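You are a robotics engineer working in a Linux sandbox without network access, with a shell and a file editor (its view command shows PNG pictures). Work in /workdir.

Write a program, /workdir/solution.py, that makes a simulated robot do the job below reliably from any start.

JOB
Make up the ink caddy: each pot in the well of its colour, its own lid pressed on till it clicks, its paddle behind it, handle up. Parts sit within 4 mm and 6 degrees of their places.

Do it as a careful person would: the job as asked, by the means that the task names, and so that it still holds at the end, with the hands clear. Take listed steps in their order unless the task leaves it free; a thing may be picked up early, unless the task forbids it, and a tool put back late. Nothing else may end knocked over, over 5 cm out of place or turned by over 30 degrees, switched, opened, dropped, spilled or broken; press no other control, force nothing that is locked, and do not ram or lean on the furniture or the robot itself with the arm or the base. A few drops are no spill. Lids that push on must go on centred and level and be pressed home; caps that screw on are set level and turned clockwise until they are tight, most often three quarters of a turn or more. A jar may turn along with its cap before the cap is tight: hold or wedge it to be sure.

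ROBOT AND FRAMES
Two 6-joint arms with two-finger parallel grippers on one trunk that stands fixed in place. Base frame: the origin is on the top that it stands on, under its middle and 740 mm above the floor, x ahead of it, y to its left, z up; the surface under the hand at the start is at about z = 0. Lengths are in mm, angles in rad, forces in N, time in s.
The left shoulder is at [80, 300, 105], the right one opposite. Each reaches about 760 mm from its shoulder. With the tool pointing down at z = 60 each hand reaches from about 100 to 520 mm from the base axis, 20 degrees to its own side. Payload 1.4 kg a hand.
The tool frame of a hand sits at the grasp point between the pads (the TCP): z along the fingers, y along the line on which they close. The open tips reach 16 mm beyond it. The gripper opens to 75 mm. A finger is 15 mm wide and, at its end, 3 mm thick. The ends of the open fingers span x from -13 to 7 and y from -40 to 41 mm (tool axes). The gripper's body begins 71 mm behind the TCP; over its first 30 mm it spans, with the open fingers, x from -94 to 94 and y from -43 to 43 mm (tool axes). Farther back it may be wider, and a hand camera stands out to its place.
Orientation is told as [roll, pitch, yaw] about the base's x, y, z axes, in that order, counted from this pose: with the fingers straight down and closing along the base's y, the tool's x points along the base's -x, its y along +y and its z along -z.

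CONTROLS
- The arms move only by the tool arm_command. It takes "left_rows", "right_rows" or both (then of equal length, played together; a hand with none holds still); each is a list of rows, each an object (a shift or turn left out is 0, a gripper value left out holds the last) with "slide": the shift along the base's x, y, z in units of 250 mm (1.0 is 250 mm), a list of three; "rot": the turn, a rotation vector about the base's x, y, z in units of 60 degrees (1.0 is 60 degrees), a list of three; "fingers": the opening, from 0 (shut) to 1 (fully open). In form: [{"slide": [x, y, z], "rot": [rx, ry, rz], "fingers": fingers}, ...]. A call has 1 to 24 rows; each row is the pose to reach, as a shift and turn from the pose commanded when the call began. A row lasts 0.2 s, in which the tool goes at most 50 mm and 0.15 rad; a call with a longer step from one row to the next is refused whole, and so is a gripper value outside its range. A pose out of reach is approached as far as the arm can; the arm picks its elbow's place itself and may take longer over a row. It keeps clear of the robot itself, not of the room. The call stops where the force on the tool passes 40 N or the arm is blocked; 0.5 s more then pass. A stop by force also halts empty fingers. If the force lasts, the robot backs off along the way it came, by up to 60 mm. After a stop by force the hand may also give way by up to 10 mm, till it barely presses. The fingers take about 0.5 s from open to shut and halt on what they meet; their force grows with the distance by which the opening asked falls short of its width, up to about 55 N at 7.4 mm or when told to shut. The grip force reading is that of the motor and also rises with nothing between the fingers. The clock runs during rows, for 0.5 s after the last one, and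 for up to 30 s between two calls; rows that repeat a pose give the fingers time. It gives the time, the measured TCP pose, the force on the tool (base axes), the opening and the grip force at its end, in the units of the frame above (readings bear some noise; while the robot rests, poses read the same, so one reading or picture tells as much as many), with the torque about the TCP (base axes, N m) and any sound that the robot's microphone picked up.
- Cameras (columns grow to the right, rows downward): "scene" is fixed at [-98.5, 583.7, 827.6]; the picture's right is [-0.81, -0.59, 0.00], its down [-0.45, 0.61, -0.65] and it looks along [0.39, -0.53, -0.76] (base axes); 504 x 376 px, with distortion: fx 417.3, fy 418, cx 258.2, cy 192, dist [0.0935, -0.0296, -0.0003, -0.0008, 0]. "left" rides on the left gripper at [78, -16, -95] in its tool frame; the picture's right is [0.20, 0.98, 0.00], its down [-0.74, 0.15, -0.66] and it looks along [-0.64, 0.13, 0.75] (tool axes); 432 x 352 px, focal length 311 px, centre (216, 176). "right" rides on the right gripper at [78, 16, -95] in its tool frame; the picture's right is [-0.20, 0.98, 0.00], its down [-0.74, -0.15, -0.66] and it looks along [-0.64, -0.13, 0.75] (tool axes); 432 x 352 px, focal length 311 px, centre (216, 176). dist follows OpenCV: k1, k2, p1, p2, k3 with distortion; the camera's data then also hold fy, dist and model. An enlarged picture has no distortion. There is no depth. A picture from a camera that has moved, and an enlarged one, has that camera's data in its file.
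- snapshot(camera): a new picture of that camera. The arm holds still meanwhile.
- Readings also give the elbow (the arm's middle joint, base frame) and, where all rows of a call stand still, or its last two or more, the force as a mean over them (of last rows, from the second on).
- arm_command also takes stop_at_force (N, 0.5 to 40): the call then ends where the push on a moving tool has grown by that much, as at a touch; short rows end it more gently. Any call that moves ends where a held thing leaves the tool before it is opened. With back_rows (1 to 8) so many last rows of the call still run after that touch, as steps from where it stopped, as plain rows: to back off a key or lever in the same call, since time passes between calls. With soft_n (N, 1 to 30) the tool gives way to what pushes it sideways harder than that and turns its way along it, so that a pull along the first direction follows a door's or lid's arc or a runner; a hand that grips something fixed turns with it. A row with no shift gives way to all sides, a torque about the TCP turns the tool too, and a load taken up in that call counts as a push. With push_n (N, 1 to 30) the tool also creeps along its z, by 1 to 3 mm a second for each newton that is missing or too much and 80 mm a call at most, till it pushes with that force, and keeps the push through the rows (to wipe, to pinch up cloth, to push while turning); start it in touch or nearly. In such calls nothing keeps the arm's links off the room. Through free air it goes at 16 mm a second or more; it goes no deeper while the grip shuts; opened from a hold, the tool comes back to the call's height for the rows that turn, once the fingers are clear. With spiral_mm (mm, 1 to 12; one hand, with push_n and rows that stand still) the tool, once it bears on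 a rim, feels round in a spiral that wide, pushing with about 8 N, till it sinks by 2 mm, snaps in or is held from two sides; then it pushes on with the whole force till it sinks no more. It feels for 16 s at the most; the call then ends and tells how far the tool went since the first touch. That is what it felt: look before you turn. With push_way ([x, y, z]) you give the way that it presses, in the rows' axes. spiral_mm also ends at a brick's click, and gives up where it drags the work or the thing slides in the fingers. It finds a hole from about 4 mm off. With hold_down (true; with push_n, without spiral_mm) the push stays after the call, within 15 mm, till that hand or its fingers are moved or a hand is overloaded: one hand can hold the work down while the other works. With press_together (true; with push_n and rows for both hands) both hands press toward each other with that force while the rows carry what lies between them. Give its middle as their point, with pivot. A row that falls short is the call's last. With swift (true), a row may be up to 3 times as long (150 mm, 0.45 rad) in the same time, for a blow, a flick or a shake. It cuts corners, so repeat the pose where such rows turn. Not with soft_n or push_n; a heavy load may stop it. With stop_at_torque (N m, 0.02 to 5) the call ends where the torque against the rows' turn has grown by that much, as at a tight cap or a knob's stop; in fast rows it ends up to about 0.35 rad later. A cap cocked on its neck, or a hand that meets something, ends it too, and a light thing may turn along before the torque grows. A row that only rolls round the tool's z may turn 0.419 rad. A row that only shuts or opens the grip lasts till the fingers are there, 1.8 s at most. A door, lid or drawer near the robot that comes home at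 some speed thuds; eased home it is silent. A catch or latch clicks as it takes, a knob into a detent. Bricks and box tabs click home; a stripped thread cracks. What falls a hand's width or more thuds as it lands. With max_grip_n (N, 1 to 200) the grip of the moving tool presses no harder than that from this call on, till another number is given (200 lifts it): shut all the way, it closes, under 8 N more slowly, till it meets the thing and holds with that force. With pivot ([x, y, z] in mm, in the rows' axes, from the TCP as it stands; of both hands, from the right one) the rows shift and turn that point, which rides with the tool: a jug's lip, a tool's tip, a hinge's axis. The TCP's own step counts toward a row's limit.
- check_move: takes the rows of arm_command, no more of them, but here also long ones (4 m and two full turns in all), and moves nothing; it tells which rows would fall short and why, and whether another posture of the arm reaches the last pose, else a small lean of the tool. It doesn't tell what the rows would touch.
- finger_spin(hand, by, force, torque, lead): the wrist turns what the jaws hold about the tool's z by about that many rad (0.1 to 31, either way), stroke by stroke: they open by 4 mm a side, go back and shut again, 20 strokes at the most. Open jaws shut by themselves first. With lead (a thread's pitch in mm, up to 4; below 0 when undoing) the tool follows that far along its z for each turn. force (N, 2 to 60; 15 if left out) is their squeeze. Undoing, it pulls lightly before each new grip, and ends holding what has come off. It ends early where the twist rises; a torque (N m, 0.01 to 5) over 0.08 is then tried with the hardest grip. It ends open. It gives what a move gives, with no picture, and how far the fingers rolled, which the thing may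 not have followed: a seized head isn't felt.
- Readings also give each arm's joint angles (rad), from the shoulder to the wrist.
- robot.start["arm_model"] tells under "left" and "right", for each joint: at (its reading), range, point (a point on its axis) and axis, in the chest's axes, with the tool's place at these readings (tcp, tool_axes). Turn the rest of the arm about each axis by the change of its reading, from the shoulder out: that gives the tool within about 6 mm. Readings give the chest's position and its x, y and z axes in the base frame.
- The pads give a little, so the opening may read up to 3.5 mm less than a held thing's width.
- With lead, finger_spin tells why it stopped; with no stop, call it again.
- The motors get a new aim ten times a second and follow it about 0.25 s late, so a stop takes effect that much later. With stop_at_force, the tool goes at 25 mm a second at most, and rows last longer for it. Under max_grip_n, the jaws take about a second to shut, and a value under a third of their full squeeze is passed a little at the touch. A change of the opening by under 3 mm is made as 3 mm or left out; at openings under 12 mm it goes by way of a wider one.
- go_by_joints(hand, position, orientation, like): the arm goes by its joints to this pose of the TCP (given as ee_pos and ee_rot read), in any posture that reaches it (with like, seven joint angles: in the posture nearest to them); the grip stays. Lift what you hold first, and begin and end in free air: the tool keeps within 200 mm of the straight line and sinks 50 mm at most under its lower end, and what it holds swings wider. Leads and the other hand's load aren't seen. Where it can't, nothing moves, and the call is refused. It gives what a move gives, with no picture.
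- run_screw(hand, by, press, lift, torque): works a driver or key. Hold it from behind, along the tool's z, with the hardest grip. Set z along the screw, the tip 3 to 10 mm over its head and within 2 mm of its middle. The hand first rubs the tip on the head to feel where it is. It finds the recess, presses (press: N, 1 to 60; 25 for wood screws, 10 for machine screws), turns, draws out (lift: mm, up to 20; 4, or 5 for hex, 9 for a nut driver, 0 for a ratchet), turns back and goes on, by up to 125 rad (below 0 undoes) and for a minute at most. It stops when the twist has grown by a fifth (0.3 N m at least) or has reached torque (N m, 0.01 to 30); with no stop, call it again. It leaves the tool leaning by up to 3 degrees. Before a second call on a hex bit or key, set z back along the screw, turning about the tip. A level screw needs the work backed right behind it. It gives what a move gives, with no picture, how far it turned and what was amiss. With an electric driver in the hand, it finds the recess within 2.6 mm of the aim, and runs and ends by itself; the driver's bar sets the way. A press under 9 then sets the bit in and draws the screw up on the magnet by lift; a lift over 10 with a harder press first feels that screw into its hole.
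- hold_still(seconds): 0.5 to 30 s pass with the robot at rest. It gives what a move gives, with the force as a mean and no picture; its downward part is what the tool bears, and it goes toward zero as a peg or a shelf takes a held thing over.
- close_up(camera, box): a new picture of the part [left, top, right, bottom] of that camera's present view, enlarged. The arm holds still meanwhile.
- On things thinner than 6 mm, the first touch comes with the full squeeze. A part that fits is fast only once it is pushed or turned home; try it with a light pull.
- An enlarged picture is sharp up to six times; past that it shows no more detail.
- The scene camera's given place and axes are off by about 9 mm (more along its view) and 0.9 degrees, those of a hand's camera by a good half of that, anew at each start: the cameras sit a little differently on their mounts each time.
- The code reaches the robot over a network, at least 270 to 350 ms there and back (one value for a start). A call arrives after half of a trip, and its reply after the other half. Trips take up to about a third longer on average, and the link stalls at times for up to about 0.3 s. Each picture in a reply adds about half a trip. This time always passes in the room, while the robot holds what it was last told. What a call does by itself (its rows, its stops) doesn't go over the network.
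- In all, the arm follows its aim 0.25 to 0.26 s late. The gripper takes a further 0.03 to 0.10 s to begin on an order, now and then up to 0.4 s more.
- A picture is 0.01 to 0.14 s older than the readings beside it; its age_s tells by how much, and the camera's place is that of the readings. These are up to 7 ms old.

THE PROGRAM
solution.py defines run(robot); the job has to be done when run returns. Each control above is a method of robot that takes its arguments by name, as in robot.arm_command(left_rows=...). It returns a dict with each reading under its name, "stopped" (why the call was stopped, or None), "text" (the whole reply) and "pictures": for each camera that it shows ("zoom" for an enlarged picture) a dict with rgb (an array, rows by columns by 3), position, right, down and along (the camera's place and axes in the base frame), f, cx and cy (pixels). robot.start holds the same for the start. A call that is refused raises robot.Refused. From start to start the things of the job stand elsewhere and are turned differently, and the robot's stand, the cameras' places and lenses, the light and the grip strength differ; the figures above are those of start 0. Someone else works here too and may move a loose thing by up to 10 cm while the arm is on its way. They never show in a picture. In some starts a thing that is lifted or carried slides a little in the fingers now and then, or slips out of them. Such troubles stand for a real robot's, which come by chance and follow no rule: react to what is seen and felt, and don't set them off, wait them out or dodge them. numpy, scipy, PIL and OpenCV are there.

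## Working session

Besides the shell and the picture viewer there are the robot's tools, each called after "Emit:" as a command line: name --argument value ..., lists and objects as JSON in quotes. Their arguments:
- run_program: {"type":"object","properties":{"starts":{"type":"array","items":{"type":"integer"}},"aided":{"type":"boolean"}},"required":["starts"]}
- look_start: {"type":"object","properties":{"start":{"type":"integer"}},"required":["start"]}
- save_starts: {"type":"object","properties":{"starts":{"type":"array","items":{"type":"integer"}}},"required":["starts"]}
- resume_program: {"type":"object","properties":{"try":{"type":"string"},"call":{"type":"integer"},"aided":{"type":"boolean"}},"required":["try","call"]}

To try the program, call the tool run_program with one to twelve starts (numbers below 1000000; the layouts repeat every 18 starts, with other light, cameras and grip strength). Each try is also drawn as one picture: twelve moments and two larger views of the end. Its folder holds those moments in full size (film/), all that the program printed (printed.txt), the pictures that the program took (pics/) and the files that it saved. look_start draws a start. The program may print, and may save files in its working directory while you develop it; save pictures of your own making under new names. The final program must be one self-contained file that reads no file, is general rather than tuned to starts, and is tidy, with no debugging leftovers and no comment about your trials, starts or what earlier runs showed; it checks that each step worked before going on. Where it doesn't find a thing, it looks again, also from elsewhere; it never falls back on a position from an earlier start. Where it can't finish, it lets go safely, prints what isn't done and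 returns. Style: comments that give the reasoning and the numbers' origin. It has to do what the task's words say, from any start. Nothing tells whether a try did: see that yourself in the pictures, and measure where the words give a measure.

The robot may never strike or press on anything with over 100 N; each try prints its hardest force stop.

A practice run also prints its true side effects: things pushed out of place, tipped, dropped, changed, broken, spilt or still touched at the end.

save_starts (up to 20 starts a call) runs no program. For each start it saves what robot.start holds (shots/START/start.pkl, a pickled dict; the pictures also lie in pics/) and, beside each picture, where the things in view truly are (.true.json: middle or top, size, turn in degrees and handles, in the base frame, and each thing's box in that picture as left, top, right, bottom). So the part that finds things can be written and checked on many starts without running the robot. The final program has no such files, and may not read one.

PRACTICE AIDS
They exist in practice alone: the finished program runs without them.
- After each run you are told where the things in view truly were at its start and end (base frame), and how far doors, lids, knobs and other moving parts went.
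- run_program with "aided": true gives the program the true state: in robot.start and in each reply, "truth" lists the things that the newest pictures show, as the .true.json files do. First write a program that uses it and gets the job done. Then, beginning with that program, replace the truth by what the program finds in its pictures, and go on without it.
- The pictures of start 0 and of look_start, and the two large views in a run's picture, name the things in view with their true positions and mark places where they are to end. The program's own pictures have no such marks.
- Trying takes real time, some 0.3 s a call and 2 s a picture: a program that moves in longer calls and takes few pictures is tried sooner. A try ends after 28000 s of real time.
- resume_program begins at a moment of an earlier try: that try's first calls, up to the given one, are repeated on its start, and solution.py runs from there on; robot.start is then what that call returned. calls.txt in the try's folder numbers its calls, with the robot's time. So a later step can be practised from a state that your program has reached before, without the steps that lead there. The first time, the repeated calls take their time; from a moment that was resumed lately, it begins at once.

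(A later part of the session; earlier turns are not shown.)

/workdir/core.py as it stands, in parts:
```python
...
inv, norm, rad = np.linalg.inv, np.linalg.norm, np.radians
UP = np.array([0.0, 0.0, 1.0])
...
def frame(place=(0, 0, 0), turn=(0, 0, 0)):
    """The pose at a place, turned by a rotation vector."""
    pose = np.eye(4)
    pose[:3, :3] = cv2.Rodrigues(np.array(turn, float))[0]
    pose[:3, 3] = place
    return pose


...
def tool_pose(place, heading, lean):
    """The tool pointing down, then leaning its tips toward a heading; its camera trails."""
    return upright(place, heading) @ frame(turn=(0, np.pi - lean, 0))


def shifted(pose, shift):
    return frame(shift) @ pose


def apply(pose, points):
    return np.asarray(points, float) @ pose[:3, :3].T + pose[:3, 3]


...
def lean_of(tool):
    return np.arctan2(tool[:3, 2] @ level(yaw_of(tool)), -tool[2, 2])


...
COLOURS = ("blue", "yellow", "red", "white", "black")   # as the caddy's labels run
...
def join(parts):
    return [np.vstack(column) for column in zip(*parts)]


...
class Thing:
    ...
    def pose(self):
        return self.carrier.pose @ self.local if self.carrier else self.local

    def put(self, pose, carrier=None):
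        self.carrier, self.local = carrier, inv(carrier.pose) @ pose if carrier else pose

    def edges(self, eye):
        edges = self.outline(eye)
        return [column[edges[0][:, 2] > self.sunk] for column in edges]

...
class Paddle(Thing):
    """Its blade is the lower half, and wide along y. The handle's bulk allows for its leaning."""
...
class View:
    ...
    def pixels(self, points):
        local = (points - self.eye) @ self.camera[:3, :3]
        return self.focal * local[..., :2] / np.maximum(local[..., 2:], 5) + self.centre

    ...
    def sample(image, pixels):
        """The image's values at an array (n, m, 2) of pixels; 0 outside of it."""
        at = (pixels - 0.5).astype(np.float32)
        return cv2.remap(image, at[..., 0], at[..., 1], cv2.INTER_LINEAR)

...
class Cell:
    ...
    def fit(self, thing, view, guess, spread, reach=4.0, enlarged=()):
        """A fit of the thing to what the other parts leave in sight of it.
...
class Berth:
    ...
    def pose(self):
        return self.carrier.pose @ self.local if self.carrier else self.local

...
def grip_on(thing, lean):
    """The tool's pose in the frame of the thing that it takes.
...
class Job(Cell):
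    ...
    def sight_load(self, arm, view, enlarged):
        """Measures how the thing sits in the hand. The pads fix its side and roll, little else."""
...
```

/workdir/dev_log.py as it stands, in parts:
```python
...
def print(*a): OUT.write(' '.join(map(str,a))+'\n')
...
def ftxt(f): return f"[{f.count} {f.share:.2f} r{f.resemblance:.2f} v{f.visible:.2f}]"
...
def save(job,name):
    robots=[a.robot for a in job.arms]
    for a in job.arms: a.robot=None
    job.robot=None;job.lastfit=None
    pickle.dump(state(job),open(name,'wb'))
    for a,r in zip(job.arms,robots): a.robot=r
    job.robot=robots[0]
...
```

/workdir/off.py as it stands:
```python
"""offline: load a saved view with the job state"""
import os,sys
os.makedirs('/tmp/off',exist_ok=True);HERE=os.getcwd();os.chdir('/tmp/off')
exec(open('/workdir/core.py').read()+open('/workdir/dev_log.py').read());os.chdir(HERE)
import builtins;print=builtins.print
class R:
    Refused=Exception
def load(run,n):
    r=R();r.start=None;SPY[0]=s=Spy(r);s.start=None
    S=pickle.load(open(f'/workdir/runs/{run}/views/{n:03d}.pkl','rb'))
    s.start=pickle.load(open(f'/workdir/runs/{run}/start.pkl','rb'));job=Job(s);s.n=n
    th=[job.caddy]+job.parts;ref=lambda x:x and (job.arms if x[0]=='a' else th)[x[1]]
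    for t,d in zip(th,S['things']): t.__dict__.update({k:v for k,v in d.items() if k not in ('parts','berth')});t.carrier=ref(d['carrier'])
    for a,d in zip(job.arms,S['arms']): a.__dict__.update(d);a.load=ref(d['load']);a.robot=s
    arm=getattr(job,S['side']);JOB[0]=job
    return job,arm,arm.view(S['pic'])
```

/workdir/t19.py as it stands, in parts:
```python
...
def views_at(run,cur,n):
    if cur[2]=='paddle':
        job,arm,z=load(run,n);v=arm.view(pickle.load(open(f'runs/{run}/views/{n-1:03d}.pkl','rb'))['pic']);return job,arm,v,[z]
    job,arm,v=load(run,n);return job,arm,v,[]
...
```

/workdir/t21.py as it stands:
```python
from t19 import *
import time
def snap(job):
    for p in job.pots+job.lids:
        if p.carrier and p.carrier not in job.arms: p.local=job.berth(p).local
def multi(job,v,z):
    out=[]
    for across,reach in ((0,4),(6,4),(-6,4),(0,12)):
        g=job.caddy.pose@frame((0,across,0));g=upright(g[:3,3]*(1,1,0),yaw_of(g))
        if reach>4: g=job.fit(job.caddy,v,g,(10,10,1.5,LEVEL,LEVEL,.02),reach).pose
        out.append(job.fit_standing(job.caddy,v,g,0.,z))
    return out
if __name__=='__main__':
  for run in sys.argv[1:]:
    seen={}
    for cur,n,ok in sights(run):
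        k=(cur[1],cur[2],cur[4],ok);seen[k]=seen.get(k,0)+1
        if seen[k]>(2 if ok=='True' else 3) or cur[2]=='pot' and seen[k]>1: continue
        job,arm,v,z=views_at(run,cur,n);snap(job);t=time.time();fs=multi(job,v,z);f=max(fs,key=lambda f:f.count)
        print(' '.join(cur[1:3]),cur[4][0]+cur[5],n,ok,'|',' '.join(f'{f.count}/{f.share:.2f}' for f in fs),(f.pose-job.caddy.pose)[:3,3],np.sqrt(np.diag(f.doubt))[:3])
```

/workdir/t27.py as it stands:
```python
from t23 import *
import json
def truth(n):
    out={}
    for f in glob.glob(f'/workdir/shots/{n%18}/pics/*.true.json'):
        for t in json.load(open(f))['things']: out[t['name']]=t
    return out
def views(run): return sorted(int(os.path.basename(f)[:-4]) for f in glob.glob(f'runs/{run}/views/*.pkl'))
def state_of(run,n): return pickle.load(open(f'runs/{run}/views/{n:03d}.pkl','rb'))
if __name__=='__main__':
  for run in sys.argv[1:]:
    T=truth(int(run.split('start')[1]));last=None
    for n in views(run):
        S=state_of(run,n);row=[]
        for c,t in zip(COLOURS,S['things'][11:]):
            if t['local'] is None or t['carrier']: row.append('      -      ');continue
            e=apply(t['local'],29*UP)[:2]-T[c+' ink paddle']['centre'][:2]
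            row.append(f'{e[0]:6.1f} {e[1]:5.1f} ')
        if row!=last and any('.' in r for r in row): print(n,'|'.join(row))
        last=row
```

```bash
cd /workdir && cat > raw.py <<'EOF'
import sys,pickle,numpy as np,cv2
from PIL import Image
# raw.py out cols scale run:n ...
out,cols,scale=sys.argv[1],int(sys.argv[2]),float(sys.argv[3]);ims=[]
for a in sys.argv[4:]:
    run,n=a.split(':');run=run if 'start' in run else run.replace('_','_start')
    im=pickle.load(open(f'runs/{run}/views/{int(n):03d}.pkl','rb'))['pic']['rgb'].astype('uint8')
    im=cv2.resize(im,(int(432*scale),int(352*scale)),interpolation=cv2.INTER_CUBIC);cv2.putText(im,a,(4,im.shape[0]-6),0,.5,(255,255,0),1);ims.append(im)
while len(ims)%cols: ims.append(0*ims[0])
Image.fromarray(np.vstack([np.hstack(ims[i:i+cols]) for i in range(0,len(ims),cols)])).save(out)
EOF
python3 raw.py pics/m.png 3 1.2 029_4:831 029_4:584 029_4:488 029_7:623 029_10:571 029_10:575 029_11:686 029_17:749 029_17:665
```

```text
(no output)
```

View /workdir/pics/m.png

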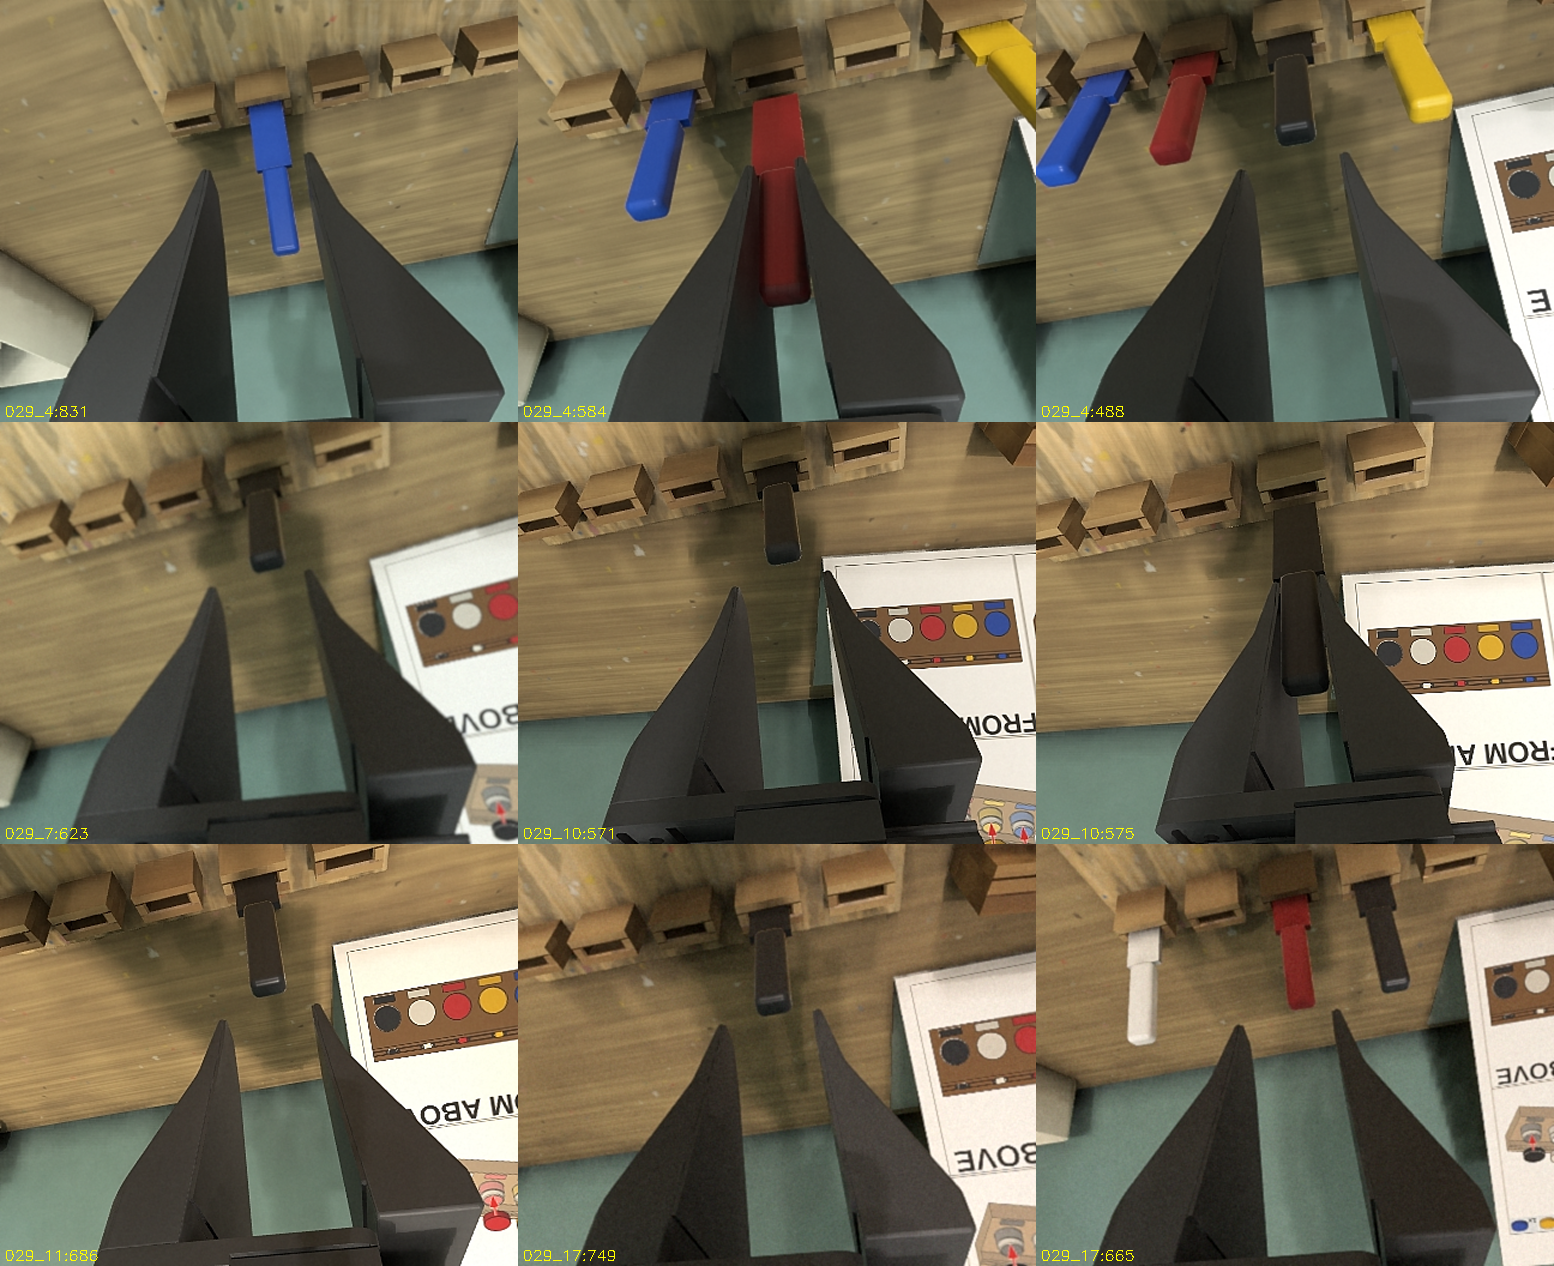

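```bash
cd /workdir && ls runs/029_start4/views | awk -F. '$1>650 && $1<812 {printf "%s ",$1}'; grep -A200 "== red paddle #574" runs/029_start4/log.txt | grep -n "insert\|grip\|the \|==" | cut -c1-150 | head -24; python3 raw.py pics/m.png 4 0.9 029_4:{664,686,704,730,733,803,805,809}
```

```text
652 653 656 657 663 664 671 672 675 676 678 679 687 688 695 696 698 699 703 704 711 712 714 715 718 719 723 724 731 733 735 740 744 745 751 752 758 759 765 766 772 773 776 777 781 782 786 787 793 794 801 803 805 809 1:== red paddle #574 right 10 direct [336.    4.6  14.9]
2:  grip #582 0.0 -> 13.7 10.7 at [ 400.4 -328.8   79.4]
5:the right hand was held up on its way to [ 400. -329.   79.]
17:  insert #614 False [ 1.4 -0.1 16.7] aim [  1.4  -0.3 -28.8] F [-1.1  0.6 19.6]
23:  insert #627 False [11.  -2.2 15.2] aim [ -6.3   1.6 -27.1] F [ 1.2  1.4 17.1]
29:  insert #642 False [ 6.2 -0.7 11. ] aim [ -1.7   0.5 -24. ] F [ 2.1  0.5 15.9]
38:  insert #660 False [ 8.6 -1.1 13.2] aim [ -6.1   1.1 -23.9] F [-1.3 -0.3 15.2]
50:  insert #682 False [ 2.2 -0.5  4. ] aim [ -1.    0.4 -16.5] F [-4.7  0.3 12.7]
59:the red paddle has met the rim of its place
60:  insert #700 False [ 4.9 -0.9 23.4] aim [-3.8  0.8 -8.5] F [ 0.7 -0.8  6.3]
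61:the red paddle doesn't go into its place
81:  insert #726 True [ 1.2  0.5 -3.1] aim [-0.7 -0.2 -0.1] F [0.9 0.9 1.8]
82:  grip #728 23.6 -> 23.8 0.1 at [ 310.7 -122.6   78.8]
86:== red paddle #731 right 14 direct [334.2   3.2  14.4]
93:  grip #738 0.0 -> 13.7 11.0 at [ 317.9 -123.    86.8]
95:  grip #741 0.0 -> 12.9 52.7 at [ 320.8 -121.6  132.5]
107:  insert #762 False [-0.1  0.4 27.2] aim [  2.5   3.1 -39.1] F [-1.4 -0.8 20.2]
119:the red paddle has met the rim of its place
120:  insert #778 False [-0.2 -0.9 30.3] aim [ 0.8  1.4 -9.9] F [3.2 3.4 6.4]
132:  insert #796 True [ 3.   0.5 -1.1] aim [-0.8  0.2 -3. ] F [1.6 3.5 1.9]
133:  grip #798 23.6 -> 24.1 0.1 at [329.8   3.7  91.7]
137:== yellow paddle #801 right 10 direct [328.  -57.5  15.3]
139:  grip #807 0.0 -> 13.7 8.5 at [ 414.7 -239.6   81.7]
141:  grip #810 0.0 -> 13.2 53.3 at [ 415.8 -239.7  120.8]Traceback (most recent call last):
  File "/workdir/raw.py", line 7, in <module>
    im=pickle.load(open(f'runs/{run}/views/{int(n):03d}.pkl','rb'))['pic']['rgb'].astype('uint8')
                   ~~~~^^^^^^^^^^^^^^^^^^^^^^^^^^^^^^^^^^^^^^^^^^^
FileNotFoundError: [Errno 2] No such file or directory: 'runs/029_start4/views/686.pkl'
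```

```bash
cd /workdir && python3 raw.py pics/m.png 4 0.9 029_4:{630,645,652,656,663,678,687,703}; grep -A200 "== red paddle #731" runs/029_start4/log.txt | sed -n 5,48p | grep -v caddy | cut -c1-130
```

```text
  locate #735 red paddle True [45 0.78 r0.92 v1.00] [ -16.7 -125.     1.8]
  settle #736 [ 0.1 -0.   0.3]
  grip #738 0.0 -> 13.7 11.0 at [ 317.9 -123.    86.8]
  free #740 [1.] row -5.2 ['[ 323.1 -121.7   59.1] tilt [ 0.3 -0.1] yaw -5.3']
  grip #741 0.0 -> 12.9 52.7 at [ 320.8 -121.6  132.5]
  load #745 [69 0.72 r0.36 v0.53] in hand [13.2 -0.2 73.9] [295.5   8.9  80.2] tilt [0.4 1.7] yaw -6.0
  miss [-38.5   4.3  66.1] 
  settle #750 [ 0.3 -0.1  1.3]
  load #752 [63 0.62 r0.43 v0.56] in hand [11.5 -0.4 78.9] [337.    4.1  56.9] tilt [-0.2 -0.6] yaw -5.2
  miss [ 2.3  0.2 42.6] 
  settle #757 [ 0.1 -0.2  0.2]
  load #759 [62 0.61 r0.42 v0.56] in hand [11.7 -0.4 78.9] [334.7   3.6  60.4] tilt [-0.2 -0.3] yaw -5.3
  miss [-0.  -0.3 46.1] 
  insert #762 False [-0.1  0.4 27.2] aim [  2.5   3.1 -39.1] F [-1.4 -0.8 20.2]
  load #766 [75 0.74 r0.38 v0.57] in hand [11.7 -0.6 77.6] [289.5   8.4  82. ] tilt [-0.1 -1.9] yaw -5.7
  miss [-44.9   3.7  67.1] 
  settle #771 [-0.2 -0.4  0.9]
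  load #773 [63 0.62 r0.38 v0.56] in hand [11.4 -0.5 78.7] [334.8   4.3  60.8] tilt [-0.  -0.9] yaw -5.4
  miss [ 0.   0.8 46.6] 
  settle #775 [-0.2  0.2 -0.3]
  load #777 [67 0.66 r0.31 v0.56] in hand [11.4 -0.5 78.8] [334.6   3.7  59.8] tilt [ 0.2 -0.9] yaw -5.4
  miss [-0.1 -0.3 45.9] 
the red paddle has met the rim of its place
  insert #778 False [-0.2 -0.9 30.3] aim [ 0.8  1.4 -9.9] F [3.2 3.4 6.4]
  load #782 [71 0.70 r0.33 v0.57] in hand [11.8 -0.6 77.6] [289.5   8.8  82.1] tilt [ 0.2 -1.7] yaw -5.7
  miss [-44.5   3.9  67.4] 
  settle #785 [-0.1 -0.1 -1. ]
  load #787 [65 0.64 r0.31 v0.57] in hand [11.5 -0.5 78.6] [335.9   4.7  58.8] tilt [ 0.2 -0.8] yaw -5.4
  miss [ 0.9  0.8 44.7] 
  settle #792 [ 0.  -0.2  1.1]
  load #794 [69 0.68 r0.39 v0.56] in hand [11.3 -0.5 78.7] [336.7   3.6  61.1] tilt [ 0.  -0.8] yaw -5.3
  miss [ 1.9  0.1 47. ] 
  insert #796 True [ 3.   0.5 -1.1] aim [-0.8  0.2 -3. ] F [1.6 3.5 1.9]
  grip #798 23.6 -> 24.1 0.1 at [329.8   3.7  91.7]
```

View /workdir/pics/m.png

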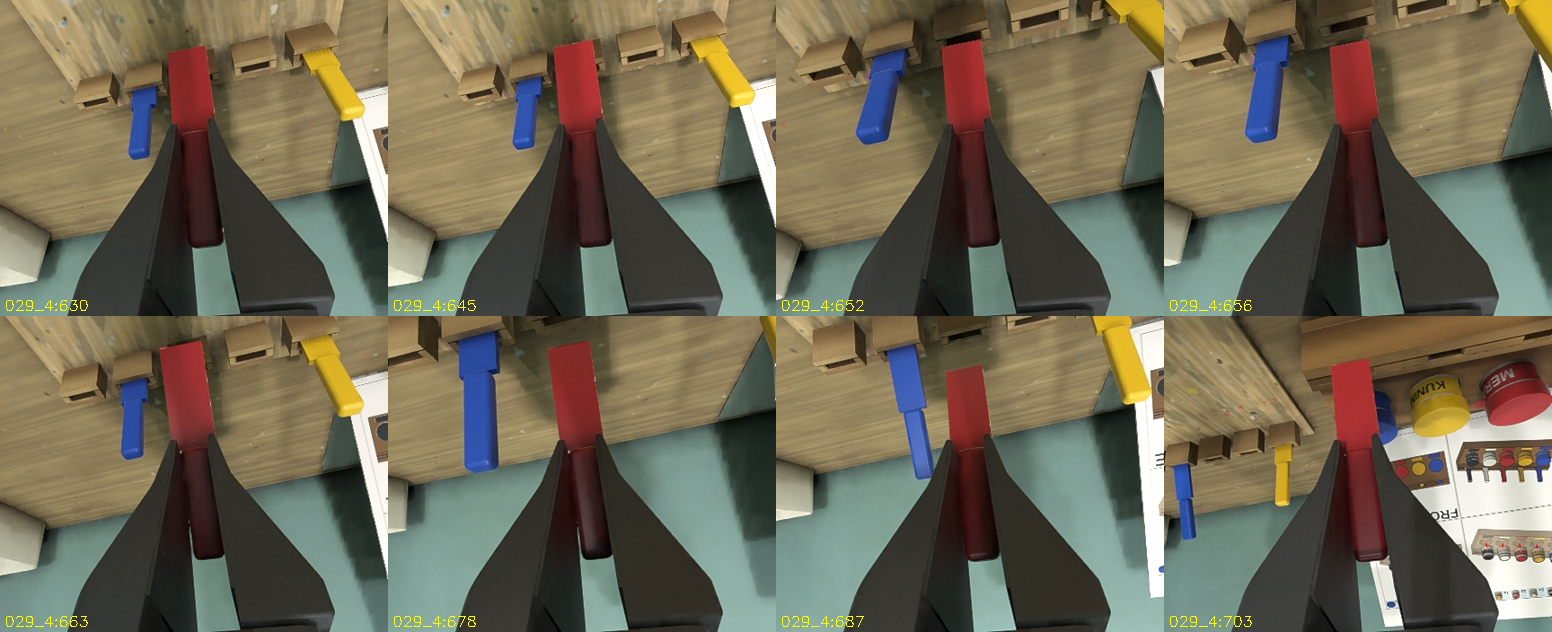

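```bash
cd /workdir && cat t22.py | head -30; cat > t29.py <<'EOF'
from t27 import *
def held(run,n):
    """n = the enlarged picture's number"""
    job,arm,z=load(run,n);_,_,v=load(run,n-1);job,arm,z=load(run,n)
    return job,arm,v,z
def draw(v,pts,box=None,s=3):
    im=cv2.resize((255*v.rgb**.7).astype('uint8'),None,fx=s,fy=s,interpolation=cv2.INTER_CUBIC)
    for u in v.pixels(pts)*s: cv2.circle(im,tuple(np.clip(u,-9,9999).astype(int)),1,(0,255,0),-1)
    return im
if __name__=='__main__':
    ims=[]
    for a in sys.argv[1:]:
        run,n=a.split(':');run=run.replace('_','_start');job,arm,v,z=held(run,int(n));th=arm.load
        f=job.sight_load(arm,v,[z]);print(a,ftxt(f),th.local[:3,3],np.degrees(lean_of(inv(th.local))).round(1))
        pts=apply(th.pose,th.edges(apply(inv(th.pose),v.eye))[0]);im=draw(v,pts);c=int(v.pixels(pts)[:,0].mean()*3)
        ims.append(im[100:900,c-130:c+130])
    Image.fromarray(np.hstack(ims)).save('pics/m.png')
EOF
grep -h "load #" runs/029_start17/log.txt | tail -22 | awk '{printf "%s ",$2}'; python3 t29.py 029_4:745 029_4:759 029_4:536 029_4:566 029_17:625 029_17:654 2>&1 | tail
```

```text
from t21 import *
KEEP=[]
_F=Fit
class Fit2(_F):
    def __init__(s,sources,*a): super().__init__(sources,*a);s.sources=sources
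import builtins
Cell.fit.__closure__[0].cell_contents if 0 else None
import off;off.Fit=Fit2
def draw_fit(f,k=0,step=1,scale=1.5):
    src=f.sources[k::step];view=src[0][0]
    im=cv2.resize((255*view.rgb**.8).astype('uint8'),None,fx=scale,fy=scale,interpolation=cv2.INTER_CUBIC)
    for v,ef,at in src:
        e=ef(apply(inv(f.pose),v.eye)-at);e=[e[0]+at,*e[1:]];px,nm,seen,met=v.measure(e,f.pose,2);u=v.pixels(apply(f.pose,e[0]));ok=met&(np.abs(((u-px)*nm).sum(1))<1)
        for p,s,o in zip(u*scale,seen,ok):
            if s: cv2.circle(im,tuple(p.astype(int)),1,(0,255,0) if o else (255,0,255),-1)
    return im
if __name__=='__main__':
  ims=[]
  for run,kind,n in (('026_start3','pot',261),('026_start3','lid',480),('026_start13','lid',865),('026_start3','paddle',845),('026_start3','paddle',641),('026_start3','lid',306)):
    job,arm,v,z=views_at(run,[0,0,kind],n);snap(job);f=job.fit_standing(job.caddy,v,job.caddy.pose,0.,z)
    ims.append(draw_fit(f,0,1+len(z)))
  Image.fromarray(np.vstack([np.hstack(ims[:3]),np.hstack(ims[3:])])).save('pics/m.png')
#584 #607 #615 #622 #627 #632 #640 #645 #652 #655 #678 #686 #689 #709 #717 #724 #731 #738 #760 #768 #775 #778   File "/workdir/t29.py", line 13, in <module>
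    run,n=a.split(':');run=run.replace('_','_start');job,arm,v,z=held(run,int(n));th=arm.load
                                                                 ~~~~^^^^^^^^^^^^
  File "/workdir/t29.py", line 4, in held
    job,arm,z=load(run,n);_,_,v=load(run,n-1);job,arm,z=load(run,n)
                                ~~~~^^^^^^^^^
  File "/workdir/off.py", line 10, in load
    S=pickle.load(open(f'/workdir/runs/{run}/views/{n:03d}.pkl','rb'))
                  ~~~~^^^^^^^^^^^^^^^^^^^^^^^^^^^^^^^^^^^^^^^^^^^^^^^
FileNotFoundError: [Errno 2] No such file or directory: '/workdir/runs/029_start4/views/535.pkl'
```

```bash
cd /workdir && cat >> t29.py <<'EOF'
def inserts(pat):
    for run in sorted(glob.glob('runs/'+pat)):
        run=run[5:];ld=None
        for l in open(f'runs/{run}/log.txt'):
            if l.startswith('=='): cur=l.split()
            if l.startswith('  load'): ld=int(l.split()[1][1:])
            if l.startswith('  insert') and cur[2]=='paddle':
                m=re.match(r'  insert #\d+ (\w+) \[(.*?)\] aim \[(.*?)\]',l);yield run,cur,ld,m[1]=='True',np.array(m[2].split(),float),np.array(m[3].split(),float)
EOF
python3 - <<'EOF'
import sys;sys.argv=['x']
from t29 import *
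for run,cur,n,ok,end,aim in inserts('029_*'): print(run[9:],cur[1][:3],cur[4][0]+cur[5],n,ok,end[2],aim[2],end=' | ')
EOF
python3 t29.py 029_4:745 029_4:759 029_17:627 029_17:655 029_17:778 029_17:738 2>&1 | tail
```

```text
10 blu r26 443 True -0.6 -3.8 | 10 blu l22 473 True -0.2 -3.7 | 10 yel r26 504 True 0.4 -2.7 | 10 red r18 532 True -0.4 -1.6 | 10 whi r10 558 True -1.0 -2.7 | 10 bla r10 588 True -0.9 -1.7 | 11 blu r18 477 True -0.2 -4.2 | 11 blu l26 505 True -0.8 -2.1 | 11 yel r18 539 True 0.6 -4.7 | 11 yel l26 574 True 0.3 -4.0 | 11 red r18 607 True -1.6 -1.9 | 11 red l26 643 True -1.0 -2.2 | 11 whi r26 675 True -0.0 -3.9 | 11 bla r18 706 True -1.1 -1.4 | 17 blu r26 502 True -0.9 -2.0 | 17 blu l26 544 True -0.7 -1.5 | 17 yel r26 584 True -0.7 -4.0 | 17 yel l26 627 False 32.7 -12.9 | 17 yel l26 655 True 0.5 -2.2 | 17 red r26 689 True -2.1 -0.5 | 17 whi r18 738 True 2.1 -3.1 | 17 bla r10 778 True -1.9 -0.8 | 4 bla r10 503 True -1.6 -3.0 | 4 bla l14 537 True -1.1 -2.1 | 4 whi r26 567 True -0.3 -1.5 | 4 red r10 611 False 16.7 -28.8 | 4 red r10 624 False 15.2 -27.1 | 4 red r10 639 False 11.0 -24.0 | 4 red r10 657 False 13.2 -23.9 | 4 red r10 679 False 4.0 -16.5 | 4 red r10 699 False 23.4 -8.5 | 4 red r10 724 True -3.1 -0.1 | 4 red r14 759 False 27.2 -39.1 | 4 red r14 777 False 30.3 -9.9 | 4 red r14 794 True -1.1 -3.0 | 4 yel r10 822 True -0.2 -1.8 | 7 blu r26 453 True -0.4 -1.5 | 7 blu l22 489 True -0.7 -3.4 | 7 yel r30 523 True -1.1 -2.3 | 7 red r18 564 True -1.2 -2.7 | 7 whi r10 612 True 0.8 -3.8 | 7 bla r10 642 True -2.4 -0.7 |   load #759 [62 0.61 r0.42 v0.56] in hand [11.7 -0.4 78.9] [334.7   3.6  60.4] tilt [-0.2 -0.3] yaw -5.3
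029_4:759 [62 0.61 r0.42 v0.56] [11.7 -0.4 78.9] 13.2
  load #627 [75 0.66 r0.67 v0.63] in hand [25.2  0.7 74.7] [430.2  54.9  59.9] tilt [ 0.4 -1.7] yaw -8.5
029_17:627 [75 0.66 r0.67 v0.63] [25.2  0.7 74.7] 17.3
  load #655 [79 0.72 r0.66 v0.61] in hand [26.1  0.7 71.8] [430.3  55.7  57.6] tilt [0.3 2.2] yaw -8.8
029_17:655 [79 0.72 r0.66 v0.61] [26.1  0.7 71.8] 22.4
  load #778 [88 0.86 r0.33 v0.57] in hand [12.4 -0.3 74.1] [ 403.3 -137.2   59.2] tilt [-0.1 -1. ] yaw -7.8
029_17:778 [88 0.86 r0.33 v0.57] [12.4 -0.3 74.1] 8.7
  load #738 [81 0.79 r0.19 v0.57] in hand [20.   0.  72.9] [411.8 -75.7  57.2] tilt [0.1 2.2] yaw -8.2
029_17:738 [81 0.79 r0.19 v0.57] [20.   0.  72.9] 19.5
```

View /workdir/pics/m.png

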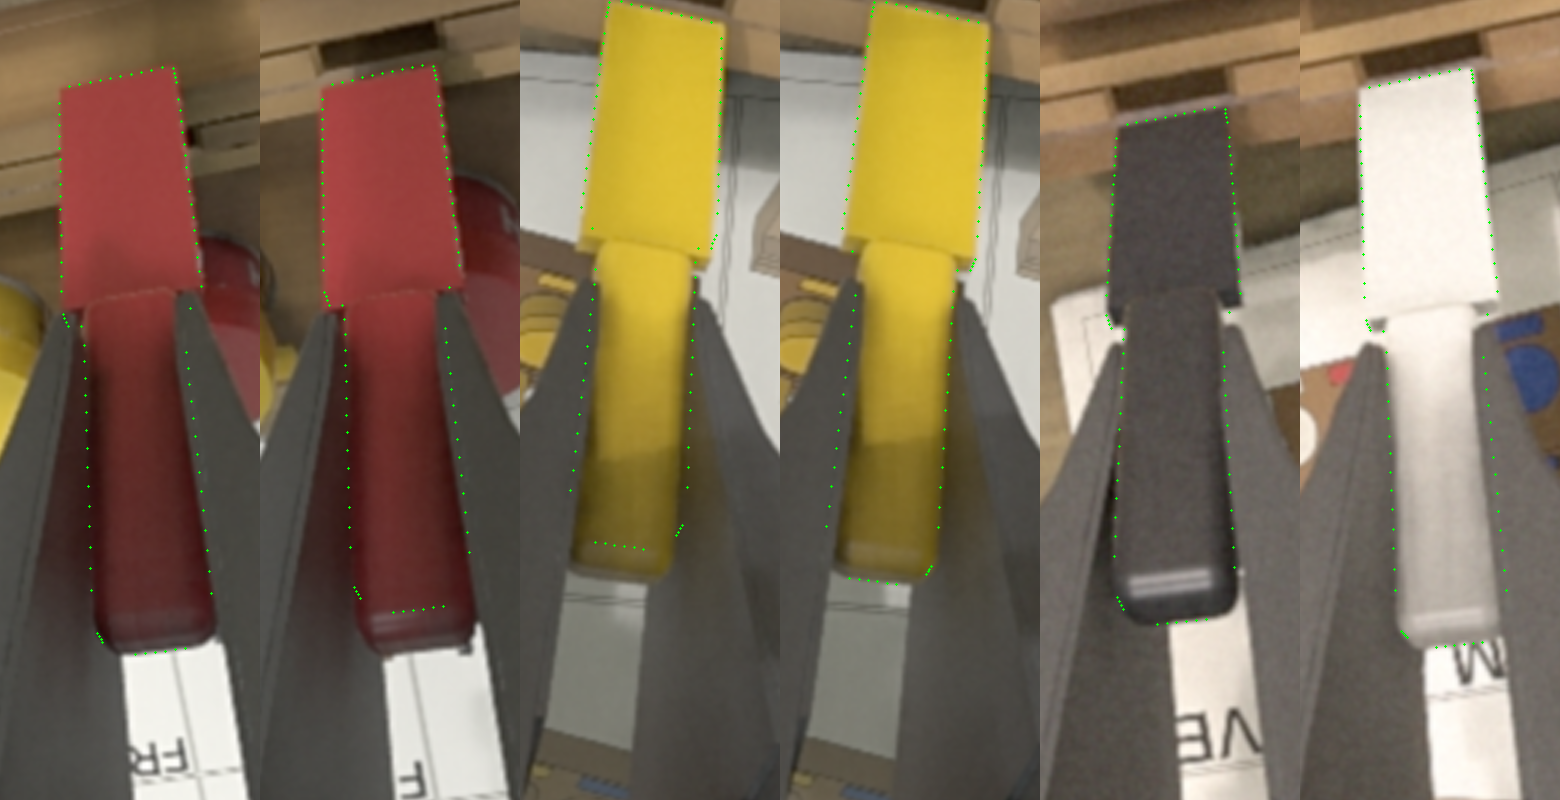

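```bash
cd /workdir && cat > t30.py <<'EOF'
from t29 import *
D=[]
for pat in ('028_*','029_*'):
  for run,cur,n,ok,end,aim in inserts(pat):
    if os.path.exists(f'runs/{run}/views/{n-1:03d}.pkl'): D.append((run,cur[1],n,ok))
pickle.dump(D,open('ins.pkl','wb'))
import builtins,off
off.print=lambda *a:None
ims=[]
for run,c,n,ok in D:
    job,arm,v,z=held(run,n);th=arm.load;job.sight_load(arm,v,[z])
    top=v.pixels(apply(th.pose,[(3.6,0,99.6)]))[0];lo=v.pixels(apply(th.pose,[(0,0,60)]))[0];d=(top-lo)/norm(top-lo);t=d[::-1]*(1,-1)
    s=np.arange(-45,35,.5);w=np.arange(-20,20,.5);px=top+s[:,None,None]*d+w[None,:,None]*t
    im=(255*v.sample(v.rgb,px)**.8).astype('uint8');im[90,:14]=(0,255,0) if ok else (255,0,255);im[90,-14:]=im[90,0];im[:,0]=0
    cv2.putText(im,str(len(ims)),(2,12),0,.4,(0,255,255),1);ims.append(im)
k=19
while len(ims)%k: ims.append(0*ims[0])
Image.fromarray(np.vstack([np.hstack(ims[i:i+k]) for i in range(0,len(ims),k)])).save('pics/m.png')
EOF
python3 t30.py | tail -3
```

```text
(no output)
```

View /workdir/pics/m.png

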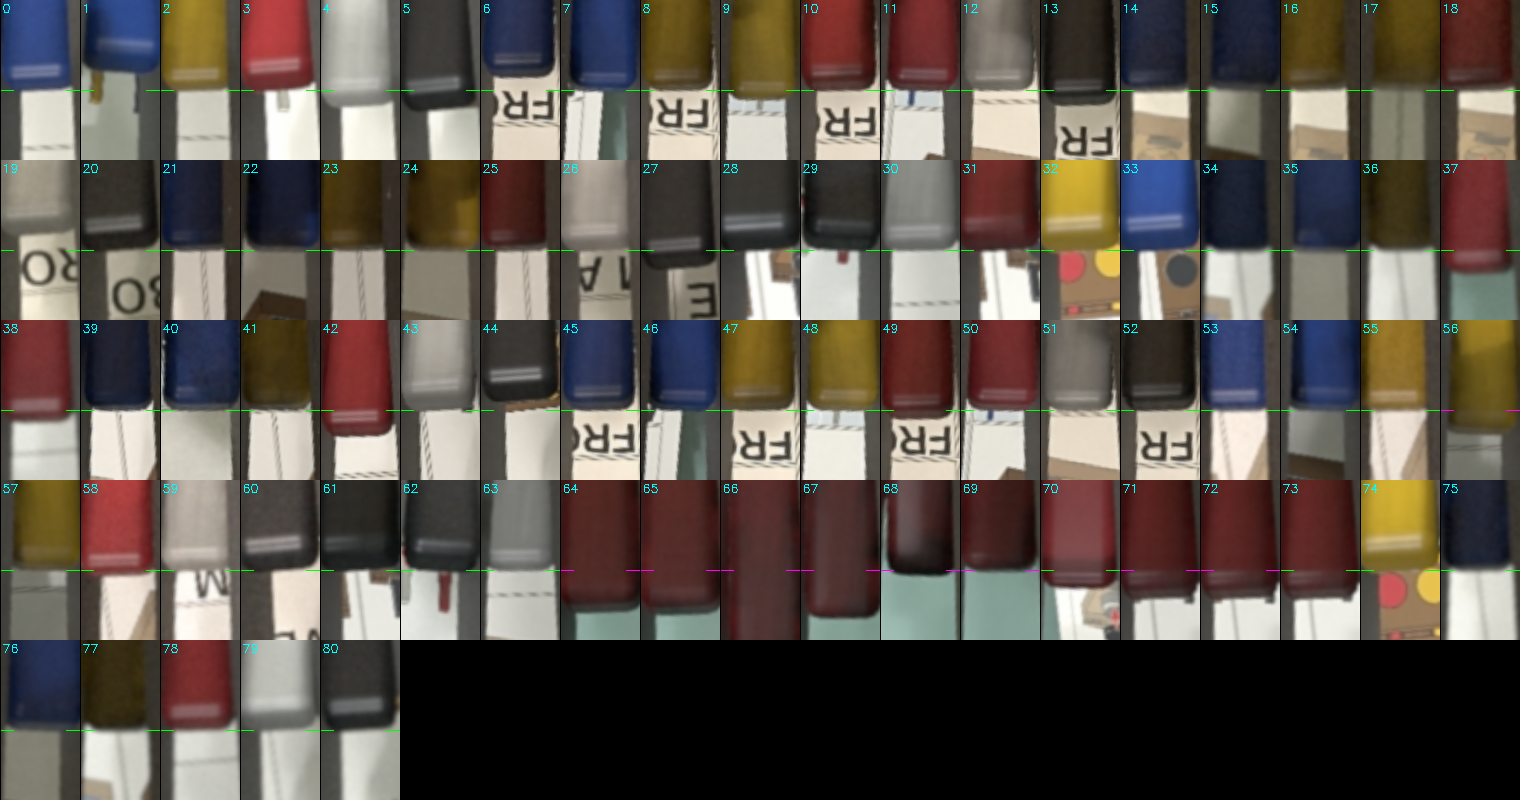

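```bash
cd /workdir && cat > t31.py <<'EOF'
from t29 import *
import off
off.print=lambda *a:None
def grasps(pats=('028_*','029_*')):
  for pat in pats:
    for run in sorted(glob.glob('runs/'+pat)):
        run=run[5:];g=None;cur=None
        for l in open(f'runs/{run}/log.txt'):
            if l.startswith('=='):
                if g and g['ns']: yield g
                g=None;cur=l.split()
            m=re.match(r'  grip #(\d+) 0.0 .* at \[(.*)\]',l)
            if m and cur[2]=='paddle' and not g:
                n=max(k for k in views(run) if k<int(m[1]));S=state_of(run,n);t=S['things'][11+COLOURS.index(cur[1])]
                g=dict(run=run,c=cur[1],lean=float(cur[5]),z=float(m[2].split()[2])-t['floor'],ns=[],done=False)
            if g and l.startswith('  load') and not g['done']: g['ns'].append(int(l.split()[1][1:]))
            if g and l.startswith('  insert'): g['done']=True
        if g and g['ns']: yield g
BAD={('028_start7','white'),('029_start4','blue')}
G=[g for g in grasps() if (g['run'],g['c']) not in BAD and not(g['c']=='red' and g['ns'][0] in(595,591))]
def evaluate(est,verbose=False):
    E=[];D=[];out=[]
    for g in G:
        L=None;es=[]
        for n in g['ns']:
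            job,arm,v,z=held(g['run'],n);th=arm.load;hand=tool_pose((0,0,g['z']),0,rad(g['lean']))
            if L is None:
                nom=grip_on(th,rad(g['lean']));nom[2,3]=g['z'];L=inv(nom)
            th.local=L;f=est(job,arm,v,z);L=th.local;es.append((hand@L)[2,3])
        E.append(es[-1]);D+=list(np.diff(es));out.append(f"{g['run'][2:].replace('_start','.')}{g['c'][:3]} "+' '.join(f'{e:.1f}' for e in es))
    if verbose: print(' | '.join(out))
    E=np.array(E);print(len(E),'mean',E.mean().round(2),'sd',E.std().round(2),'>3:',(abs(E-np.median(E))>3).sum(),'step rms',np.sqrt(np.mean(np.square(D))).round(2))
    return E
if __name__=='__main__': evaluate(lambda job,arm,v,z:job.sight_load(arm,v,[z]),True)
EOF
time python3 t31.py
```

```text
8.1blu -2.0 -1.7 -1.7 | 8.1blu -0.0 0.2 | 8.1yel -2.5 -2.9 -3.1 | 8.1red -11.0 -6.9 -6.7 | 8.1whi 0.5 0.5 | 8.1bla -8.4 -8.8 -8.8 | 8.11blu -2.2 -1.2 -1.1 | 8.11blu 0.2 0.4 | 8.11yel -2.8 -2.9 -3.0 | 8.11yel 0.5 0.5 0.4 | 8.11red -6.5 -4.5 -4.5 | 8.11red -0.5 -0.1 0.0 0.0 0.1 | 8.11whi -4.5 -4.6 -4.5 -4.7 -4.7 | 8.11bla -1.6 -2.6 -4.1 | 8.13blu -5.8 -5.9 -6.1 | 8.13blu -1.4 -1.3 -1.3 | 8.13yel -3.9 -2.1 -2.0 | 8.13yel 0.0 0.0 0.1 0.0 | 8.13red -0.4 -3.0 | 8.13whi 0.1 0.3 | 8.13bla -2.7 -2.8 -2.8 | 8.3blu -3.5 -3.6 | 8.3blu -0.6 -0.8 -0.8 | 8.3yel -2.0 -2.2 -2.1 -2.2 -2.1 | 8.3yel 0.0 -0.4 -0.4 -0.5 -0.5 -0.4 -0.5 -0.6 -0.5 -0.6 | 8.3red -3.4 -3.6 -3.7 | 8.3whi -1.3 -1.3 | 8.3bla -7.9 -8.0 -7.0 | 8.4bla -0.2 -2.6 -2.5 | 8.4bla -0.8 -0.8 | 8.4whi -1.6 -1.5 -1.4 | 8.4red -3.3 -3.5 -3.6 | 8.4yel -1.3 -1.3 -1.2 | 8.4blu -4.4 -4.9 -4.9 | 8.7blu -5.6 -5.6 -5.6 | 8.7blu -1.4 -1.8 | 8.7yel -3.5 -3.4 -3.2 -3.3 | 8.7red -6.2 -5.8 | 9.10blu -2.5 -3.6 | 9.10blu 0.2 -1.6 -1.5 | 9.10yel -4.1 -3.6 -3.4 | 9.10red -4.8 -5.0 | 9.10whi -1.3 -1.2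 | 9.10bla -1.2 -1.8 -1.3 | 9.11blu -2.5 -2.5 -2.7 | 9.11blu -0.1 -0.1 | 9.11yel -1.0 -0.9 -0.5 | 9.11yel 0.3 0.7 0.8 | 9.11red -0.2 -0.1 -0.1 | 9.11whi -4.5 -4.6 -4.6 | 9.11bla -4.5 -4.1 -4.0 | 9.17blu -2.1 -3.4 -3.3 | 9.17blu -1.4 -1.1 -1.1 -1.0 | 9.17yel -2.8 -2.8 -2.8 -2.8 | 9.17yel -1.3 -1.1 -1.0 -0.9 | 9.17red -3.1 -3.4 -16.2 | 9.17whi -1.3 -1.5 -1.4 -1.3 -1.3 | 9.17bla -3.1 -2.8 -2.8 -2.9 | 9.4bla -2.6 -2.6 | 9.4bla -0.3 -0.5 -0.5 | 9.4whi -2.2 -4.6 | 9.4red -2.2 -2.8 -3.1 | 9.4yel -1.9 -1.7 -1.7 | 9.7blu -5.9 -6.0 -6.0 | 9.7blu -2.6 -2.3 -2.2 | 9.7yel -5.0 -5.2 -5.4 | 9.7red -5.0 -4.9 -4.9 -5.0 -4.9 | 9.7whi -0.1 -0.2 -0.8 -1.8 -1.4 | 9.7bla -4.4 -4.4 -4.4
69 mean -2.8 sd 2.64 >3: 11 step rms 1.23
real	1m1.649s
user	0m59.144s
sys	0m0.638s
```

```bash
cd /workdir && cat > t32.py <<'EOF'
from t31 import *
def median(v,k=11):
    m=copy.copy(v);m.rgb=cv2.GaussianBlur(cv2.medianBlur((v.rgb*255+.5).astype('uint8'),k).astype('float32')/255,(0,0),.6);return m
_out=Paddle.outline
def outline(self,eye):
    e=_out(self,eye)
    if self.sunk>0: return e
    top=(e[0][:,2]>97)&(abs(e[1][:,1])>.9);keep=(e[0][:,2]<51)
    return join([[c[keep] for c in e]]+[[c[top] for c in e]]*REP)
REP=4
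def est(job,arm,v,z,log=None):
    th=arm.load;m=median(v);pivot=frame((th.tips+8)*UP)
    best=job.fit(th,m,th.pose,(4,.7,4,.012,.04,.005),3,[z]);enough=1.15*best.count
    for drop,pitch in itertools.product((0,-4,4,8,12),(0,.08,-.08)) if best.share<.85 else ():
        g=shifted(th.pose@pivot@frame(turn=(0,pitch,0))@inv(pivot),-drop*UP)
        f=job.fit(th,m,g,(5,.7,5,.012,.1,.005),3,[z])
        if f.count>enough: best,enough=f,f.count
    th.put(best.pose,arm);LAST[:]=[best,m];return best
LAST=[]
def sheet(est):
    ims=[]
    for run,c,n,ok in pickle.load(open('ins.pkl','rb')):
        job,arm,v,z=held(run,n);th=arm.load;f=est(job,arm,v,z);v=LAST[1]
        top=v.pixels(apply(th.pose,[(3.6,0,99.6)]))[0];lo=v.pixels(apply(th.pose,[(0,0,60)]))[0];d=(top-lo)/norm(top-lo);t=d[::-1]*(1,-1)
        s=np.arange(-45,35,.5);w=np.arange(-20,20,.5);px=top+s[:,None,None]*d+w[None,:,None]*t
        im=(255*v.sample(v.rgb,px)**.8).astype('uint8');im[90,:14]=(0,255,0) if ok else (255,0,255);im[90,-14:]=im[90,0];im[:,0]=0
        cv2.putText(im,f'{len(ims)} {f.share:.2f}',(2,12),0,.4,(0,255,255),1);cv2.putText(im,f'{th.local[2,3]:.1f}',(2,26),0,.4,(0,255,255),1);ims.append(im)
    k=19
    while len(ims)%k: ims.append(0*ims[0])
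    Image.fromarray(np.vstack([np.hstack(ims[i:i+k]) for i in range(0,len(ims),k)])).save('pics/m.png')
if __name__=='__main__':
    Paddle.outline=outline
    sheet(est) if sys.argv[1]=='s' else evaluate(est,True)
EOF
python3 t32.py s & python3 t32.py e; wait
```

```text
8.1blu -1.8 -1.6 -1.6 | 8.1blu -2.3 -1.9 | 8.1yel -3.0 -3.1 -8.1 | 8.1red -7.9 -4.7 -4.8 | 8.1whi -0.2 -0.0 | 8.1bla -10.1 -10.6 -10.6 | 8.11blu -3.1 -4.1 -4.1 | 8.11blu 1.6 0.4 | 8.11yel -2.2 -3.1 -2.9 | 8.11yel 0.4 0.4 0.4 | 8.11red -4.2 -4.2 -4.2 | 8.11red -0.2 0.4 0.3 0.5 0.4 | 8.11whi -4.5 -4.6 -4.3 -4.7 -4.5 | 8.11bla -1.0 -3.9 -3.9 | 8.13blu -5.9 -6.0 -5.8 | 8.13blu -1.4 -1.3 -1.5 | 8.13yel -4.0 -2.9 -2.1 | 8.13yel -0.7 -1.5 -1.4 -1.5 | 8.13red -3.2 -3.0 | 8.13whi 0.4 0.3 | 8.13bla -2.5 -2.7 -2.8 | 8.3blu -3.5 -3.6 | 8.3blu -0.7 -0.8 -0.9 | 8.3yel -2.1 -2.3 -2.2 -2.2 -2.2 | 8.3yel -0.3 -0.6 -0.9 -1.0 -1.0 -0.7 -0.8 -1.1 -1.0 -1.1 | 8.3red -3.4 -3.6 -3.6 | 8.3whi -1.8 -1.0 | 8.3bla -8.0 -7.3 -7.1 | 8.4bla -2.1 -2.5 -2.4 | 8.4bla -0.8 0.0 | 8.4whi -1.5 -1.4 -1.4 | 8.4red -2.9 -3.2 -3.1 | 8.4yel -1.3 -1.3 -1.2 | 8.4blu -4.5 -9.2 -9.5 | 8.7blu -5.3 -5.6 -5.6 | 8.7blu -1.5 -1.7 | 8.7yel -3.5 -3.7 -3.7 -3.5 | 8.7red -7.2 -7.7 | 9.10blu -3.4 -3.5 | 9.10blu -1.5 -1.4 -1.5 | 9.10yel -4.0 -3.9 -3.5 | 9.10red -2.7 -3.0 | 9.10whi -1.2 -1.1 | 9.10bla -2.3 -1.7 -12.2 | 9.11blu -3.3 -4.2 -4.2 | 9.11blu -0.0 -0.0 | 9.11yel -2.3 -2.9 -2.9 | 9.11yel 0.5 0.8 0.7 | 9.11red -0.0 0.1 0.2 | 9.11whi -9.7 -10.2 -10.0 | 9.11bla -4.5 -4.0 -4.0 | 9.17blu -3.1 -3.2 -3.3 | 9.17blu 0.9 -1.1 -1.1 -1.0 | 9.17yel -2.3 -2.8 -2.8 -2.9 | 9.17yel -1.1 -2.1 -1.2 -1.3 | 9.17red -3.0 -3.0 -3.0 | 9.17whi -1.4 -0.3 0.1 -0.2 1.0 | 9.17bla -2.8 -2.8 -2.8 -2.8 | 9.4bla -2.5 -2.6 | 9.4bla -0.2 -0.4 -0.5 | 9.4whi -3.3 -4.5 | 9.4red -2.1 -2.5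 -2.4 | 9.4yel -1.9 -1.7 -1.7 | 9.7blu -5.9 -6.1 -6.2 | 9.7blu -2.4 -2.3 -2.3 | 9.7yel -5.5 -5.7 -6.1 | 9.7red -5.6 -4.8 -4.8 -4.5 -4.7 | 9.7whi -1.7 -1.4 -1.6 -1.5 -1.5 | 9.7bla -4.3 -4.4 -4.4
69 mean -3.09 sd 2.74 >3: 16 step rms 1.17
```

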